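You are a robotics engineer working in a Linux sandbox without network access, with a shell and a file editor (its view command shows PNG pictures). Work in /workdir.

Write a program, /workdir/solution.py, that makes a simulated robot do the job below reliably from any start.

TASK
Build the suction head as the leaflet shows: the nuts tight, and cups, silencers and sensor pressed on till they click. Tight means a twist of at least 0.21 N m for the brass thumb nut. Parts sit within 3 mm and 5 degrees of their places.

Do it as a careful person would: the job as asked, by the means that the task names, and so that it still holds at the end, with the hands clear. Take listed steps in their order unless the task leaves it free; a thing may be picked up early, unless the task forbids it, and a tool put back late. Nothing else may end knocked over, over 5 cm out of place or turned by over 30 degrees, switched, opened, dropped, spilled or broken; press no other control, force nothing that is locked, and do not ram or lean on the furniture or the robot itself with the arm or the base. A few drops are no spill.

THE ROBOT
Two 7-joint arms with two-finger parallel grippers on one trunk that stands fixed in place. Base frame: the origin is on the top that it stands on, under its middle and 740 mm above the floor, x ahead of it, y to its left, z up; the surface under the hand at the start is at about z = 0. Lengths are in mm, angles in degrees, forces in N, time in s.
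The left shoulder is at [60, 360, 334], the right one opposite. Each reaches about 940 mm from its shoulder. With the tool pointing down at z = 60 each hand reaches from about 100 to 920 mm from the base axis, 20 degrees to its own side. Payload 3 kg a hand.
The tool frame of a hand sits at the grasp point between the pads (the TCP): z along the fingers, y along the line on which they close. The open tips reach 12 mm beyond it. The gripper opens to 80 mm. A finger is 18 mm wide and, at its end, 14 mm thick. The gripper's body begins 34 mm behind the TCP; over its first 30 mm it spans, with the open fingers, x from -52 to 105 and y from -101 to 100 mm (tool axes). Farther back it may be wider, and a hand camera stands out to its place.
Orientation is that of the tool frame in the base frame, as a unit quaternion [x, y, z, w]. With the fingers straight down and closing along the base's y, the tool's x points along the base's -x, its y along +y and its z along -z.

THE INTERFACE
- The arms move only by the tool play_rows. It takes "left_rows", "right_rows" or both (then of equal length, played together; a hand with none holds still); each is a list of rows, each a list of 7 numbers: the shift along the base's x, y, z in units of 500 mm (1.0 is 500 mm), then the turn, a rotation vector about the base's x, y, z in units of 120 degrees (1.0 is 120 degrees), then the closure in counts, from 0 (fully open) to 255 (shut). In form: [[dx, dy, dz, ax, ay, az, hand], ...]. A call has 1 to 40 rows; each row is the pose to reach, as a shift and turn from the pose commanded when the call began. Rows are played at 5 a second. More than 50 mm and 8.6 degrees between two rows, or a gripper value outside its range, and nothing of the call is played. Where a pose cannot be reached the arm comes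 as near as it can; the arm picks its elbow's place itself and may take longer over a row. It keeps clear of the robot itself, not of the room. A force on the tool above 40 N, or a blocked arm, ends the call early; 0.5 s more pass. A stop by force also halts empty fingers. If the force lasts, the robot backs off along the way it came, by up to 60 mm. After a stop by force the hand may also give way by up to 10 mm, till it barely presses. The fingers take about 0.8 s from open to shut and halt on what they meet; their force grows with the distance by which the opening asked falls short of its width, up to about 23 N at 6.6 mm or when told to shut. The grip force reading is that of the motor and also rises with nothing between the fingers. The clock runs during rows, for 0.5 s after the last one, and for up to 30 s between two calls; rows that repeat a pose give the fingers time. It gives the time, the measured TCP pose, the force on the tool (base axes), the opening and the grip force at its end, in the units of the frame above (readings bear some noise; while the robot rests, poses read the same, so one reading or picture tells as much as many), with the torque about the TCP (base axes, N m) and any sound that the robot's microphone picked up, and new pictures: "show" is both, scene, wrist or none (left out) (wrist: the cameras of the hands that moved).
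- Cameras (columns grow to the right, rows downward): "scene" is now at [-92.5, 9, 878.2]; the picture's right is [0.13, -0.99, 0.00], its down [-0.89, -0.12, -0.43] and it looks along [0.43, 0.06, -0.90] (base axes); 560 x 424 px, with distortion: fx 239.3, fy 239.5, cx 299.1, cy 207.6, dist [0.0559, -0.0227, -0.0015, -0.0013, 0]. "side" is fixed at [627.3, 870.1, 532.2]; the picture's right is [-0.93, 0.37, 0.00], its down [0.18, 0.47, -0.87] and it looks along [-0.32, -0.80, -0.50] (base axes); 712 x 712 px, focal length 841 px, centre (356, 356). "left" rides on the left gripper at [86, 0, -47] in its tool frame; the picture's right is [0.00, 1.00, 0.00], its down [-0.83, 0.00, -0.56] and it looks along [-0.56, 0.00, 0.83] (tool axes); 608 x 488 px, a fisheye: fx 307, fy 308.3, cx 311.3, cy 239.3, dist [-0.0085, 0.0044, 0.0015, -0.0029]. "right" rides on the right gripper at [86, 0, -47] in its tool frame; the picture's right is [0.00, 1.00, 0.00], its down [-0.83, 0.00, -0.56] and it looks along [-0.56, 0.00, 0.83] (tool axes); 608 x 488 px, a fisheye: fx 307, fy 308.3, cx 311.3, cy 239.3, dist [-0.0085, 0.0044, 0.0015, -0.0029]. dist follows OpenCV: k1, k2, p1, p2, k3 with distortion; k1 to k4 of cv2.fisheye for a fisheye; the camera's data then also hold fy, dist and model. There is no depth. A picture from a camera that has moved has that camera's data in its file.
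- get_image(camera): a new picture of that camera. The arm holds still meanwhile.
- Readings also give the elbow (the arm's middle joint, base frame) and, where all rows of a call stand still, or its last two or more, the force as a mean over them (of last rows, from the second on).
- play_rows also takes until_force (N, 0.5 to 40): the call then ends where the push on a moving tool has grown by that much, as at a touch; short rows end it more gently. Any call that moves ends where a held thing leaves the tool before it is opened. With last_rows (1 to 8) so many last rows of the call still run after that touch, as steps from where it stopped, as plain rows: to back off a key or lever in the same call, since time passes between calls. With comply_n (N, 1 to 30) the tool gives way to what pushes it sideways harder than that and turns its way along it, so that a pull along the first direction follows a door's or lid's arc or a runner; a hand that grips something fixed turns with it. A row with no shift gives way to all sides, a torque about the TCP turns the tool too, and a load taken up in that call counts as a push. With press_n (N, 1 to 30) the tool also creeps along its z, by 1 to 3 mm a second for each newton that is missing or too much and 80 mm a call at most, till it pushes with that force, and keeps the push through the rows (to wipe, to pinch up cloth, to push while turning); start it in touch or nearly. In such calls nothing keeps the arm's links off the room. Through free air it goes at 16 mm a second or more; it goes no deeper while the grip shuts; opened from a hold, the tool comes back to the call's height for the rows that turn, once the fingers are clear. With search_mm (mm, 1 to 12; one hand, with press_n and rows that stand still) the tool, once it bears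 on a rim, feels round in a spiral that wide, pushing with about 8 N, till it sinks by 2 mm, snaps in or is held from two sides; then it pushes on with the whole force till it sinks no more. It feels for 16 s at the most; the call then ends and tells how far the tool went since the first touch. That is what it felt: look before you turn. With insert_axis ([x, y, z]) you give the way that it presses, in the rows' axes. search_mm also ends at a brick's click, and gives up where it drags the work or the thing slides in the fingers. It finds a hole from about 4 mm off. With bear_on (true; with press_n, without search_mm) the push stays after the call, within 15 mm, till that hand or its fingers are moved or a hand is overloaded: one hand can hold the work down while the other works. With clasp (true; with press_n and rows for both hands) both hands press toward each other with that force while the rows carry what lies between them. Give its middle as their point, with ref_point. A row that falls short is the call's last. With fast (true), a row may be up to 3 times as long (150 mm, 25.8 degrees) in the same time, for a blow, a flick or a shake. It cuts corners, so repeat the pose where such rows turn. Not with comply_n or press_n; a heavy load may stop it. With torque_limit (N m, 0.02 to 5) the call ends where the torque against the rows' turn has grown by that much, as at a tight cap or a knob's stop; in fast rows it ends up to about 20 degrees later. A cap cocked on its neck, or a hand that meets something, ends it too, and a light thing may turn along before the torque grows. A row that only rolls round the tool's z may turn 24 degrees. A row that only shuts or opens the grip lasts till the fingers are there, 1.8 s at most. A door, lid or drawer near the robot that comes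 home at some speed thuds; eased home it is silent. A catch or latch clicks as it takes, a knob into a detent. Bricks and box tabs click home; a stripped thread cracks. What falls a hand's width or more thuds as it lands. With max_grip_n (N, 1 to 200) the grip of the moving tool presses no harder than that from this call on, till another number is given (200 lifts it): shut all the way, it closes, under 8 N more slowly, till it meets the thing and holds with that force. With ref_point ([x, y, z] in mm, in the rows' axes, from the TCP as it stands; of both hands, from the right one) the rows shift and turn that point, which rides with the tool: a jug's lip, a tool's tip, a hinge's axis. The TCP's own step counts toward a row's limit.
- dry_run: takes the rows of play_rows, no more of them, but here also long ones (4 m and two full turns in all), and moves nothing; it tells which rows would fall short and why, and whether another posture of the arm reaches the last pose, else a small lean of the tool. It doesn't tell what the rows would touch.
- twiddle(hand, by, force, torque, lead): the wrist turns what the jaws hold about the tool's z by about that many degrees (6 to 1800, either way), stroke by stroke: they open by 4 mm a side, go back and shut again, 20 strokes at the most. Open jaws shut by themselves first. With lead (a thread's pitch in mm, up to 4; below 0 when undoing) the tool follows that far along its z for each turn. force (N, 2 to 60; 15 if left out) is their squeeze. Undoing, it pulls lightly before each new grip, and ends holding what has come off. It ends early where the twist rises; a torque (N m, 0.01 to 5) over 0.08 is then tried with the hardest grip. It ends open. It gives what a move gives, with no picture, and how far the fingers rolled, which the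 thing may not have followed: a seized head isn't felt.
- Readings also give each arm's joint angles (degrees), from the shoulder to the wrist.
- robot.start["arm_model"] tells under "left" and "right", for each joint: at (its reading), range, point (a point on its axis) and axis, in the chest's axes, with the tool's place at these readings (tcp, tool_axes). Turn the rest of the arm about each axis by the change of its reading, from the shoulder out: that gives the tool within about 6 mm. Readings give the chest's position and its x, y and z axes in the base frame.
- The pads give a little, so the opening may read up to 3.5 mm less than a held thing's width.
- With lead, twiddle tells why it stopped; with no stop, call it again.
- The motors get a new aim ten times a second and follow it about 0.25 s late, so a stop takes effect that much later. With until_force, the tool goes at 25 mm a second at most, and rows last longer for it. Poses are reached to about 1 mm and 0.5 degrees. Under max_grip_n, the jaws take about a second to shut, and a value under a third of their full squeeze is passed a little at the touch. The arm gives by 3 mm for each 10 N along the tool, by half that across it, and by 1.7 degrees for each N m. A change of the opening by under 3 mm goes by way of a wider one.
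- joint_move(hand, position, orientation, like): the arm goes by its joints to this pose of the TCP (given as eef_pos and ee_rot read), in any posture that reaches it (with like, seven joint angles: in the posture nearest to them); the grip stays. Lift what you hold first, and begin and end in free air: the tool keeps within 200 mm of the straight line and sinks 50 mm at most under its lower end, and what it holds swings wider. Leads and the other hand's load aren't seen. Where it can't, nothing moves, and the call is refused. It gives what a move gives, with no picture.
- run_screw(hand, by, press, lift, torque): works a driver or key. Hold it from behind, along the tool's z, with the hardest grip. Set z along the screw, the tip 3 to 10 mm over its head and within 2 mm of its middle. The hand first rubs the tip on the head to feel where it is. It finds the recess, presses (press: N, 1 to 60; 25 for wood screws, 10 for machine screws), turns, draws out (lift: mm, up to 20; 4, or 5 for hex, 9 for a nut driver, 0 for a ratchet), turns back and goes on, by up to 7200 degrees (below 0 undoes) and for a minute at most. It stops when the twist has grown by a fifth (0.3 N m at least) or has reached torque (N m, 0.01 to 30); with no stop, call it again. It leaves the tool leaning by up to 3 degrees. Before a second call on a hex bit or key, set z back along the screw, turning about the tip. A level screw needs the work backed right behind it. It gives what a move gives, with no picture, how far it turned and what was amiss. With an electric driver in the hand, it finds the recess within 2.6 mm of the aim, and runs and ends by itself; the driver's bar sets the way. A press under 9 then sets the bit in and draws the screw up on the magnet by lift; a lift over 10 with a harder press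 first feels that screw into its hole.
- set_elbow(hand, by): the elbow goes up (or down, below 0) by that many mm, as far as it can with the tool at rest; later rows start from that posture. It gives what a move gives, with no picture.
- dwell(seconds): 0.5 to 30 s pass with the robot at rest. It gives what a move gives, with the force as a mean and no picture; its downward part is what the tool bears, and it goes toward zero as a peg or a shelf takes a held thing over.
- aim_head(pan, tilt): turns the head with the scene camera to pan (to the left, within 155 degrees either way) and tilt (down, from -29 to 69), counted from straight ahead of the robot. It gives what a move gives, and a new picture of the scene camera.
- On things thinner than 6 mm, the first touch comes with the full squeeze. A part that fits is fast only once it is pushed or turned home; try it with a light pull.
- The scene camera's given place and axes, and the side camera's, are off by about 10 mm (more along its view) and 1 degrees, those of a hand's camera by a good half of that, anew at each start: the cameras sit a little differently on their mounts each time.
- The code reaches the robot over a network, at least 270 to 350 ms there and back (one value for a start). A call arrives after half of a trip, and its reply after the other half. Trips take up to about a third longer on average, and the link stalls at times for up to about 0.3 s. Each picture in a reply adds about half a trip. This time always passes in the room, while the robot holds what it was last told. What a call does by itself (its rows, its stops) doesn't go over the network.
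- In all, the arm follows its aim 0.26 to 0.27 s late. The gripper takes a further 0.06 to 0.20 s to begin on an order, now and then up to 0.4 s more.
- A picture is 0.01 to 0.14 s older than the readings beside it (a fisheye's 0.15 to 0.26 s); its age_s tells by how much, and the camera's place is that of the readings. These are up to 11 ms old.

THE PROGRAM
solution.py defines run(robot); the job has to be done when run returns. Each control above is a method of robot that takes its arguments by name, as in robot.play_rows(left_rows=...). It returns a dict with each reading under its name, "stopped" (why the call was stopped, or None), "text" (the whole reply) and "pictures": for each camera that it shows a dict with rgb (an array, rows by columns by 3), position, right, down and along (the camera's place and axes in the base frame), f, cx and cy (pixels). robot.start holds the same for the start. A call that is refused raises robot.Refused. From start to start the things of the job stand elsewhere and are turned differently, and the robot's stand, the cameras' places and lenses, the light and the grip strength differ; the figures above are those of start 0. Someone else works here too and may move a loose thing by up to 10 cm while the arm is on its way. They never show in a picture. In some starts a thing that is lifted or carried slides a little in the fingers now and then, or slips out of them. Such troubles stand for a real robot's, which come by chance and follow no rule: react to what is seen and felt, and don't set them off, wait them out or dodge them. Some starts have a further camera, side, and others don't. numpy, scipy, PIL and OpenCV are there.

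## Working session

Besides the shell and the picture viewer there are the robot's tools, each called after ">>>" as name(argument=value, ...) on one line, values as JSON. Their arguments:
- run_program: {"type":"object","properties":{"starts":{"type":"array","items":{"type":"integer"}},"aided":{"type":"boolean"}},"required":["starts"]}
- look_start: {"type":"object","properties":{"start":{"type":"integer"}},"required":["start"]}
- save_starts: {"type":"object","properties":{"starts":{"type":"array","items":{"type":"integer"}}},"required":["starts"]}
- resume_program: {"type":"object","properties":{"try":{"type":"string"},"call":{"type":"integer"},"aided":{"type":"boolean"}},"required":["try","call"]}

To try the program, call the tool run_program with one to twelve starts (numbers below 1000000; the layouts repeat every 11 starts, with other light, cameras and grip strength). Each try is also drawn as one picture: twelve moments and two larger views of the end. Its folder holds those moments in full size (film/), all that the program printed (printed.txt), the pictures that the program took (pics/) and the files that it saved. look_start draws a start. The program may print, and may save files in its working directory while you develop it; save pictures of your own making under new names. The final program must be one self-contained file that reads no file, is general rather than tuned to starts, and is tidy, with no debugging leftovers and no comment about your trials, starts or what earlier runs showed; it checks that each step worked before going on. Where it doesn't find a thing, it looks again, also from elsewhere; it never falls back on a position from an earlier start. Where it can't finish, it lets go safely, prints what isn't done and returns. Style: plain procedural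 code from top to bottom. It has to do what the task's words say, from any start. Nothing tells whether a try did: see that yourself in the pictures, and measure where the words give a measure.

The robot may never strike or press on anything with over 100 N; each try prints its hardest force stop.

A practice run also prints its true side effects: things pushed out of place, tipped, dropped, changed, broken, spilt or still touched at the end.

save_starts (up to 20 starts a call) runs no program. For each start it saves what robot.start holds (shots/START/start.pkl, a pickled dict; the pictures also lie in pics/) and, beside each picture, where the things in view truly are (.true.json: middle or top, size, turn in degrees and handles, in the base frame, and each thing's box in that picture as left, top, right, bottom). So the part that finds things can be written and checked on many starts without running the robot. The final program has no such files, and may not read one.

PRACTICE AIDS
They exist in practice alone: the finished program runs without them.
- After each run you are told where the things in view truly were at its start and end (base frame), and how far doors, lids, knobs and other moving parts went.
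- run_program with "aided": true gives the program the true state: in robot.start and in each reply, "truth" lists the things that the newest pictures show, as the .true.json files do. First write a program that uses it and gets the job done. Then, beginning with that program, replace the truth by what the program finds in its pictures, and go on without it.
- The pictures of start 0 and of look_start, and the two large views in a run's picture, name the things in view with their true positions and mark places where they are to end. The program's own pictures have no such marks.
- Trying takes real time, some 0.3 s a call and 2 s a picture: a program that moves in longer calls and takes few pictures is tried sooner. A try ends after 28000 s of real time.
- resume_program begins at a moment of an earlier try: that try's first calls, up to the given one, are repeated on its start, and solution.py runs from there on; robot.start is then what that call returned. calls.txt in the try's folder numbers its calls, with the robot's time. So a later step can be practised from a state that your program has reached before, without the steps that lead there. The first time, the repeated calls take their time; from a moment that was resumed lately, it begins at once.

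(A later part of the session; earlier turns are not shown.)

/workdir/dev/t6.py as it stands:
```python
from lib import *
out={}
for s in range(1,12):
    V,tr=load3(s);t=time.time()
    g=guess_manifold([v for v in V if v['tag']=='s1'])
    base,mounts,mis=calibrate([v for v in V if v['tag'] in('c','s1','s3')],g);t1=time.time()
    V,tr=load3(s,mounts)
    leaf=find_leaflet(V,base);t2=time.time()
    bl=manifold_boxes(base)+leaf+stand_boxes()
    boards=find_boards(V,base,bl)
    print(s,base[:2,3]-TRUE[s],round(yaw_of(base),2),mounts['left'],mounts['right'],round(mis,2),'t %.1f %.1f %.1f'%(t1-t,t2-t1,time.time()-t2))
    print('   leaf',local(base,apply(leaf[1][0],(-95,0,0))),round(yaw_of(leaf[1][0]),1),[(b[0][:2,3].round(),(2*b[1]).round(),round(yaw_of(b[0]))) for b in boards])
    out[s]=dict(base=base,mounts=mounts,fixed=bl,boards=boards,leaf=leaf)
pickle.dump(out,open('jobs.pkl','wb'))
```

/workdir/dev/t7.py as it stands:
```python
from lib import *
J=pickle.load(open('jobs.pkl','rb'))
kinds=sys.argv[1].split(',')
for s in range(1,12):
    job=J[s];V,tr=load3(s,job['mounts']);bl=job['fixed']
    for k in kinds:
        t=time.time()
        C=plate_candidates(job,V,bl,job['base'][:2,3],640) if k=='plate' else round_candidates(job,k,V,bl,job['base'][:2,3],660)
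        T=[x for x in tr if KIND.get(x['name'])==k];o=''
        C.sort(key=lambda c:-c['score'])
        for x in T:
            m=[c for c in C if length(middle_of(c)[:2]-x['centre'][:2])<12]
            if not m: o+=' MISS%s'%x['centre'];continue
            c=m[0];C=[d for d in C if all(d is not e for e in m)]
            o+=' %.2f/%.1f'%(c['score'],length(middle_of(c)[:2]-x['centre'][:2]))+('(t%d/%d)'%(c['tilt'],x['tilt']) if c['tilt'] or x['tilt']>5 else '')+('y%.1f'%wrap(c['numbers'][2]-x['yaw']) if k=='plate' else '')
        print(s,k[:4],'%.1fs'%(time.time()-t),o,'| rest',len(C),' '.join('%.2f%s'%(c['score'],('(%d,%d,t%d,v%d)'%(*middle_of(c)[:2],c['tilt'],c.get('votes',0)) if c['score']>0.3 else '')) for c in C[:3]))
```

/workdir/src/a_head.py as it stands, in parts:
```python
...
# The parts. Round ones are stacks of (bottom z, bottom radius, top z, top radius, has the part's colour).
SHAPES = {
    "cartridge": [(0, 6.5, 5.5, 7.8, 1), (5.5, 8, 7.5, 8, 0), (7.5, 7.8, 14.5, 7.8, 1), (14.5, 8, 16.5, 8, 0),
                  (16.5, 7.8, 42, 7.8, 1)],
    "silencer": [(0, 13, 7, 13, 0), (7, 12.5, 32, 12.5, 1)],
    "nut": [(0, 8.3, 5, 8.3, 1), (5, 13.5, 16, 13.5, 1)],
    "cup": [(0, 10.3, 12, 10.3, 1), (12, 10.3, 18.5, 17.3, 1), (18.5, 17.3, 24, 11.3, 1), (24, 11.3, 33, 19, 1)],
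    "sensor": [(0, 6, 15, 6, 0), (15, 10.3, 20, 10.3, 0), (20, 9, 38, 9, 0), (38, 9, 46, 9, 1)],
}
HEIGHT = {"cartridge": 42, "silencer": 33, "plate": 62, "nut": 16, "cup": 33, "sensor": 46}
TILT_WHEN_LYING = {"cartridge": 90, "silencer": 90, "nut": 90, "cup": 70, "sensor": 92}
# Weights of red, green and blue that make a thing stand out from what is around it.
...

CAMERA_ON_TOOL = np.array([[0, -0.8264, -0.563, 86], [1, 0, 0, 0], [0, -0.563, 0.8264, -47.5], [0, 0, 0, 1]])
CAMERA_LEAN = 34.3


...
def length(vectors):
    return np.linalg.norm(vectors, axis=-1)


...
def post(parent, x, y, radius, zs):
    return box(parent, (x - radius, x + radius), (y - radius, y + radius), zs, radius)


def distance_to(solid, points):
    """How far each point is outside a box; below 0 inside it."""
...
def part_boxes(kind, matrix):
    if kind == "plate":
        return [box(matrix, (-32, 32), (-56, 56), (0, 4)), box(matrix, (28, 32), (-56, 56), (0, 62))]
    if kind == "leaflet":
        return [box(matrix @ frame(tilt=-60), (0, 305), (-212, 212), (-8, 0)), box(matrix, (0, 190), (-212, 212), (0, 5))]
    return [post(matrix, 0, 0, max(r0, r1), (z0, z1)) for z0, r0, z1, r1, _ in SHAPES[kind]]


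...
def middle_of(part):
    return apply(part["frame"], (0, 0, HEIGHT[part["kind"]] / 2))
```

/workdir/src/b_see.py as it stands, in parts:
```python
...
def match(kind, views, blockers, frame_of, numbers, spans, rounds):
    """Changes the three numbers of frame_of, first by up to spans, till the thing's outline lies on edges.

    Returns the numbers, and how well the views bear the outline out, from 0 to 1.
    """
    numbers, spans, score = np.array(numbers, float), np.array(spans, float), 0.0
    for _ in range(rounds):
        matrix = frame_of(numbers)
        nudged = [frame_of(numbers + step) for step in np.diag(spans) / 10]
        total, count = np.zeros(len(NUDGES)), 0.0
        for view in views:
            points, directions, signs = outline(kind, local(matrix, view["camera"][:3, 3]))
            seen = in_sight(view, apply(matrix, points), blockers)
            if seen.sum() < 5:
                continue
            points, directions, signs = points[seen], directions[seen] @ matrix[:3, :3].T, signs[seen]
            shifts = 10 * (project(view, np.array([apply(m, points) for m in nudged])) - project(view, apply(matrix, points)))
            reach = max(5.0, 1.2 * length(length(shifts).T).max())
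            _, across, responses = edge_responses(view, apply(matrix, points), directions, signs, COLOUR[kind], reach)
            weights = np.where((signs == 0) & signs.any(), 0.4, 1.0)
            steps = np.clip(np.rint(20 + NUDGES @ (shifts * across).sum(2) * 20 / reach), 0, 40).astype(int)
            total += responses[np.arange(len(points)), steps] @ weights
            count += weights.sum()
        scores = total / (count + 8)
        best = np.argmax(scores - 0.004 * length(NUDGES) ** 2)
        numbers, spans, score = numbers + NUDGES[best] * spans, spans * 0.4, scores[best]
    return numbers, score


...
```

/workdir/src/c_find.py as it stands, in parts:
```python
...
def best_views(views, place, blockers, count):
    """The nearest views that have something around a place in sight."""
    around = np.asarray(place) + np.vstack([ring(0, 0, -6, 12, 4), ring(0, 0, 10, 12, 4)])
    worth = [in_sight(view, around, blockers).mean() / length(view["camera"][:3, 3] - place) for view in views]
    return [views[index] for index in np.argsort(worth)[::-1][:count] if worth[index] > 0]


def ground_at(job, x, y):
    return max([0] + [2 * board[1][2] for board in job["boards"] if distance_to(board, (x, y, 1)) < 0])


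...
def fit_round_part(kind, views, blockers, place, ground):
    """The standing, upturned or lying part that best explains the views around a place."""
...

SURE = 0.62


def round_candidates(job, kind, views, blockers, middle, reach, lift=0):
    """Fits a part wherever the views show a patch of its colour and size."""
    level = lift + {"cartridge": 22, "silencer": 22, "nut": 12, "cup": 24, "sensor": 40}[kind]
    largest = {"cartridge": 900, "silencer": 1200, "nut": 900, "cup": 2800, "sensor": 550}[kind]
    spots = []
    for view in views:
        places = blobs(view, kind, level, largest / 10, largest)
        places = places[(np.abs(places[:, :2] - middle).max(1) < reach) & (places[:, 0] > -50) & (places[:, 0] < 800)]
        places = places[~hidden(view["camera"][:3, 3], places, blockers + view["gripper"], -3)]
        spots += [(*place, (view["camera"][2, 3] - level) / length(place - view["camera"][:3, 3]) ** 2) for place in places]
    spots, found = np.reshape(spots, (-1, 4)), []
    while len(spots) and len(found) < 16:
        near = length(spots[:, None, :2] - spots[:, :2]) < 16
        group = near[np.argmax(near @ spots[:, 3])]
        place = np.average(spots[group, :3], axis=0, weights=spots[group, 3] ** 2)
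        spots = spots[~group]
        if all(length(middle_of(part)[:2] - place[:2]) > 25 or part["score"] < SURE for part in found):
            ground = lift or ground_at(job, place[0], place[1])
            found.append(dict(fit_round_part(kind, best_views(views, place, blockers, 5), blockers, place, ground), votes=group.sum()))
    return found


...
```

```bash
cd /workdir/src; python3 - <<'EOF'
import re
def sub(p,a,b,n=1):
    s=open(p).read(); assert s.count(a)>=1,(p,a); open(p,'w').write(s.replace(a,b))
s=open('a_head.py').read()
i=s.index('SHAPES = {');j=s.index('HEIGHT = ')
s=s[:i]+'''SHAPES = {
    "cartridge": [(0, 6, 3.7, 7.8, 1), (3.7, 7.8, 40.8, 7.8, 1), (40.8, 7.8, 42, 7, 1)],
    "silencer": [(0, 12.6, 7, 12.6, 0), (7, 12.5, 30.6, 12.5, 1), (30.6, 12.5, 33, 9.8, 1)],
    "nut": [(0, 8, 6.5, 8, 1), (6.5, 13.3, 15.3, 13.3, 1)],
    "cup": [(0, 10.4, 12.2, 10.4, 1), (12.2, 10.4, 18, 18, 1), (18, 18, 24, 11.8, 1), (24, 11.8, 32.4, 19.8, 1)],
    "sensor": [(0, 5.6, 15, 5.6, 0), (15, 10.1, 19, 10.1, 0), (19, 8.8, 36.8, 8.8, 0), (36.8, 8.8, 44.1, 8.8, 1)],
}
'''+s[j:]
s=s.replace('"sensor": 46}','"sensor": 45}').replace('"sensor": 92}','"sensor": 90}')
s=s.replace('''    return [post(matrix, 0, 0, max(r0, r1), (z0, z1)) for z0, r0, z1, r1, _ in SHAPES[kind]]''','''    return [post(matrix, 0, 0, max(piece[3] for piece in SHAPES[kind]), (0, HEIGHT[kind]))]''')
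s=s.replace('''CAMERA_ON_TOOL =''','''CLICKS = ("silencer", "cup", "sensor")
# How far above its seat a part first meets what it goes onto.
ENTRY = {"cartridge": 22, "silencer": 20, "plate": 14, "nut": 10, "cup": 12, "sensor": 15}
# The point of a part that the pads take, and how far beyond the TCP they take it.
GRIP_POINT = {"cartridge": (0, 0, 35), "silencer": (0, 0, 24), "plate": (30, 0, 54), "nut": (0, 0, 11), "cup": (0, 0, 30),
              "sensor": (0, 0, 32)}
GRIP_DEPTH = {"cartridge": 2, "silencer": 0, "plate": 0, "nut": 9, "cup": -3, "sensor": 1}
# Scores of match: what a hidden piece of outline counts for, the least for a find, and beyond doubt.
UNSEEN, FOUND, SURE = 0.28, 0.38, 0.58

CAMERA_ON_TOOL =''')
s=s.replace('CAMERA_LEAN = 34.3','CAMERA_LEAN = 34.3\nPARKED = {"left": (330, 600, 300, 40, 0), "right": (330, -600, 300, -40, 0)}')
open('a_head.py','w').write(s)
sub('b_see.py','''            if seen.sum() < 5:
                continue
            points, directions, signs = points[seen], directions[seen] @ matrix[:3, :3].T, signs[seen]
''','''            weights = np.where((signs == 0) & signs.any(), 0.4, 1.0)
            total, count = total + UNSEEN * weights[~seen].sum() / 2, count + weights.sum() - weights[~seen].sum() / 2
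            if not seen.any():
                continue
            points, directions, signs = points[seen], directions[seen] @ matrix[:3, :3].T, signs[seen]
''')
sub('b_see.py','''            weights = np.where((signs == 0) & signs.any(), 0.4, 1.0)
            steps''','''            steps''')
sub('b_see.py','''steps] @ weights
            count += weights.sum()
        scores = total / (count + 8)''','''steps] @ weights[seen]
        scores = total / (count + 1)''')
sub('c_find.py','SURE = 0.62\n\n\n','')
sub('c_find.py','''        if all(length(middle_of(part)[:2] - place[:2]) > 25 or part["score"] < SURE for part in found):
            ground = lift or ground_at(job, place[0], place[1])
            found.append(dict(fit_round_part(kind, best_views(views, place, blockers, 5), blockers, place, ground), votes=group.sum()))
''','''        chosen = best_views(views, place, blockers, 5)
        known = any(length(middle_of(part)[:2] - place[:2]) < 25 and part["score"] > SURE for part in found)
        if not known and all(distance_to(solid, place) > 4 for solid in blockers):
            found.append(dict(fit_round_part(kind, chosen, blockers, place, lift or ground_at(job, *place[:2])), votes=group.sum()))
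''')
sub('c_find.py','len(found) < 16','len(found) < 12')
EOF
cd ../dev; python3 t6.py >/dev/null; python3 t7.py plate,cup > o1.txt & python3 t7.py nut,cartridge,silencer,sensor > o2.txt; wait; cat o1.txt o2.txt | sort -k2,2 -s | cut -c1-130
```

```text
1 cart 0.2s  0.66/0.4 0.67/0.3 | rest 0 
2 cart 0.2s  0.64/0.6 0.68/0.4 | rest 0 
3 cart 0.2s  0.72/0.2 0.70/0.7 | rest 0 
4 cart 0.4s  0.66/0.6 0.66/0.9 | rest 0 
5 cart 0.4s  0.65/0.2 0.66/1.0 | rest 1 0.22
6 cart 0.3s  0.57/0.5 0.61/0.6 | rest 0 
7 cart 0.2s  0.64/0.6 0.62/1.0 | rest 0 
8 cart 0.4s  0.68/0.2 0.66/0.5 | rest 1 0.28
9 cart 0.2s  0.60/0.2 0.66/0.3 | rest 0 
10 cart 0.2s  0.64/0.4 0.63/0.5 | rest 0 
11 cart 0.2s  0.67/0.5 0.68/0.1 | rest 0 
1 cup 0.6s  0.74/0.6 0.73/1.0 0.67/1.0 0.70/1.0 0.72/1.1 0.75/1.2 | rest 0 
2 cup 0.9s  0.69/0.4 0.71/0.5 0.72/1.0 0.61/0.8(t70/70) 0.68/0.8 0.75/1.3 | rest 1 0.35(347,430,t0,v1)
3 cup 0.4s  0.75/0.8 0.76/0.6 0.76/0.4 0.73/1.4 0.73/0.9 0.76/0.8 | rest 0 
4 cup 0.4s  0.71/0.2 0.72/0.6 0.72/0.2 0.71/0.5 0.74/0.7 0.71/0.6 | rest 0 
5 cup 0.6s  0.68/0.6 0.63/0.3 0.51/0.5 0.68/0.9 0.65/0.4 0.68/0.3 | rest 0 
6 cup 0.8s  0.67/0.9 0.57/1.7 0.67/0.6 0.67/1.0 0.70/0.5 0.71/0.5 | rest 0 
7 cup 0.6s  0.72/0.8 0.71/0.8 0.70/0.8 0.73/1.1 0.65/0.8 0.67/0.1 | rest 0 
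8 cup 0.8s  0.67/0.8(t70/71) 0.71/0.6 0.73/1.1 0.68/0.4 0.73/0.9 0.71/0.4 | rest 1 0.34(556,340,t70,v1)
9 cup 0.6s  0.67/0.7 0.71/1.6 0.64/0.7 0.69/0.5 0.68/1.7 0.70/1.4 | rest 0 
10 cup 1.2s  0.62/0.7 0.70/0.2 0.77/3.0(t70/69) 0.70/0.3 0.68/1.0 0.68/1.1(t70/66) | rest 2 0.38(514,193,t70,v1) 0.32(252,230,t0,v
11 cup 0.6s  0.79/0.1 0.73/0.4 0.72/0.9 0.73/1.4 0.74/0.4 0.75/0.6 | rest 0 
1 nut 1.0s  0.67/1.0 0.67/0.6 0.64/0.6 0.56/0.6 | rest 4 0.23 0.13 0.12
2 nut 0.6s  0.62/0.4 0.63/0.3 0.65/0.7 0.63/1.1 | rest 2 0.13 0.11
3 nut 0.2s  0.71/1.5 0.63/1.1 0.71/0.2 0.68/0.7 | rest 0 
4 nut 0.3s  0.66/0.3 0.47/0.5 0.67/0.4 0.69/1.3 | rest 0 
5 nut 0.4s  0.63/0.6 0.61/0.5 0.65/0.2 0.64/0.4 | rest 1 0.12
6 nut 0.4s  0.58/0.9 0.64/0.2 0.61/0.6 0.60/0.7 | rest 1 0.09
7 nut 0.8s  0.62/0.7 0.62/0.7 0.63/0.5 0.64/1.3 | rest 3 0.12 0.11 0.10
8 nut 0.7s  0.66/1.0 0.67/1.1 0.67/0.8 0.63/0.3 | rest 3 0.10 0.09 0.09
9 nut 0.4s  0.67/1.5 0.63/1.3 0.61/0.3 0.61/1.0 | rest 1 0.10
10 nut 0.4s  0.70/1.0 0.64/0.4 0.63/0.9 0.67/0.7 | rest 1 0.09
11 nut 0.9s  0.66/1.0 0.66/0.6 0.63/0.6 0.63/0.7 | rest 4 0.17 0.16 0.13
1 plat 7.0s  0.51/0.9y0.0 0.52/0.6y-0.2 | rest 12 0.41(560,360,t0,v0) 0.40(560,360,t0,v0) 0.39(163,158,t0,v0)
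2 plat 6.9s  0.51/0.2y0.0 0.50/0.9y0.2 | rest 12 0.42(347,-179,t0,v0) 0.42(347,-179,t0,v0) 0.34(287,121,t0,v0)
3 plat 7.5s  0.52/0.9y-0.0 0.55/0.8y0.2 | rest 12 0.45(520,-196,t0,v0) 0.45(520,-196,t0,v0) 0.37(232,21,t0,v0)
4 plat 7.6s  0.43/1.5y0.2 0.53/1.0y-0.4 | rest 12 0.44(410,-184,t0,v0) 0.32(229,53,t0,v0) 0.32(229,53,t0,v0)
5 plat 7.5s  0.49/0.4y-0.6 0.47/0.8y0.4 | rest 12 0.41(323,-221,t0,v0) 0.40(323,-221,t0,v0) 0.39(528,281,t0,v0)
6 plat 7.5s  0.51/0.5y0.4 0.48/0.7y0.4 | rest 13 0.43(409,163,t0,v0) 0.42(409,163,t0,v0) 0.34(339,-280,t0,v0)
7 plat 7.4s  0.35/0.3y-0.1 0.50/0.8y-0.6 | rest 12 0.35(184,-208,t0,v0) 0.35(184,-208,t0,v0) 0.32(337,-74,t0,v0)
8 plat 7.5s  0.46/0.4y0.0 0.43/1.3y0.2 | rest 12 0.35(466,57,t0,v0) 0.35(466,57,t0,v0) 0.34(418,102,t0,v0)
9 plat 7.6s  0.48/1.9y-0.2 0.51/0.7y0.4 | rest 12 0.41(316,-351,t0,v0) 0.41(316,-351,t0,v0) 0.40(402,159,t0,v0)
10 plat 7.5s  0.48/0.8y0.0 0.47/0.3y-0.4 | rest 12 0.39(395,-346,t0,v0) 0.39(395,-345,t0,v0) 0.36(529,3,t0,v0)
11 plat 7.2s  0.46/0.6y-0.4 0.46/0.5y0.4 | rest 12 0.38(311,210,t0,v0) 0.38(410,-218,t0,v0) 0.38(311,210,t0,v0)
1 sens 1.6s  | rest 8 0.60(407,-227,t0,v9) 0.20 0.18
2 sens 2.1s  | rest 11 0.65(396,-19,t0,v11) 0.25 0.20
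3 sens 1.2s  | rest 6 0.66(421,-440,t0,v11) 0.19 0.18
4 sens 2.6s  | rest 12 0.58(154,-91,t0,v10) 0.22 0.20
5 sens 1.6s  | rest 8 0.58(530,-139,t0,v15) 0.22 0.18
6 sens 1.9s  | rest 9 0.61(430,-430,t0,v9) 0.18 0.18
7 sens 2.3s  | rest 12 0.66(240,-58,t0,v10) 0.16 0.16
8 sens 2.3s  | rest 12 0.68(262,-163,t0,v11) 0.21 0.20
9 sens 1.5s  | rest 8 0.62(532,-262,t0,v12) 0.21 0.18
10 sens 2.2s  | rest 11 0.62(459,-294,t0,v13) 0.22 0.18
11 sens 2.6s  | rest 12 0.64(232,-252,t0,v11) 0.28 0.21
1 sile 2.3s  0.70/0.9 0.70/0.5 | rest 10 0.37(595,275,t90,v4) 0.33(589,114,t90,v3) 0.30
2 sile 2.0s  0.63/0.6 0.72/0.5 | rest 10 0.47(61,275,t180,v2) 0.36(495,184,t90,v7) 0.36(469,62,t90,v8)
3 sile 2.1s  0.78/0.9 0.73/0.1 | rest 10 0.40(560,55,t90,v7) 0.33(620,-188,t90,v2) 0.31(566,119,t90,v3)
4 sile 2.2s  0.61/1.2 0.70/0.8 | rest 10 0.50(63,275,t180,v3) 0.31(567,-50,t90,v6) 0.29
5 sile 2.3s  0.73/0.9 0.72/1.1 | rest 10 0.40(591,-147,t90,v8) 0.35(299,-132,t180,v2) 0.34(69,-276,t90,v3)
6 sile 2.3s  0.66/0.8 0.71/0.6 | rest 10 0.39(504,-56,t90,v2) 0.34(510,-256,t90,v5) 0.33(509,-208,t90,v2)
7 sile 2.3s  0.71/0.1 0.64/0.5 | rest 10 0.39(598,-191,t0,v2) 0.37(565,63,t90,v8) 0.37(580,-67,t90,v2)
8 sile 2.1s  0.72/0.8 0.71/0.2 | rest 10 0.46(62,-276,t180,v2) 0.35(595,-151,t90,v5) 0.34(598,-8,t180,v7)
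9 sile 2.1s  0.64/0.4 0.70/1.1 | rest 10 0.37(565,-83,t90,v3) 0.35(563,-122,t90,v7) 0.26
10 sile 2.2s  0.66/0.4 0.64/0.4 | rest 10 0.48(61,-276,t180,v4) 0.40(552,-411,t90,v4) 0.37(547,-254,t90,v1)
11 sile 2.2s  0.68/0.7 0.71/0.4 | rest 10 0.37(543,-76,t90,v2) 0.35(556,101,t90,v7) 0.33(554,191,t90,v2)
```

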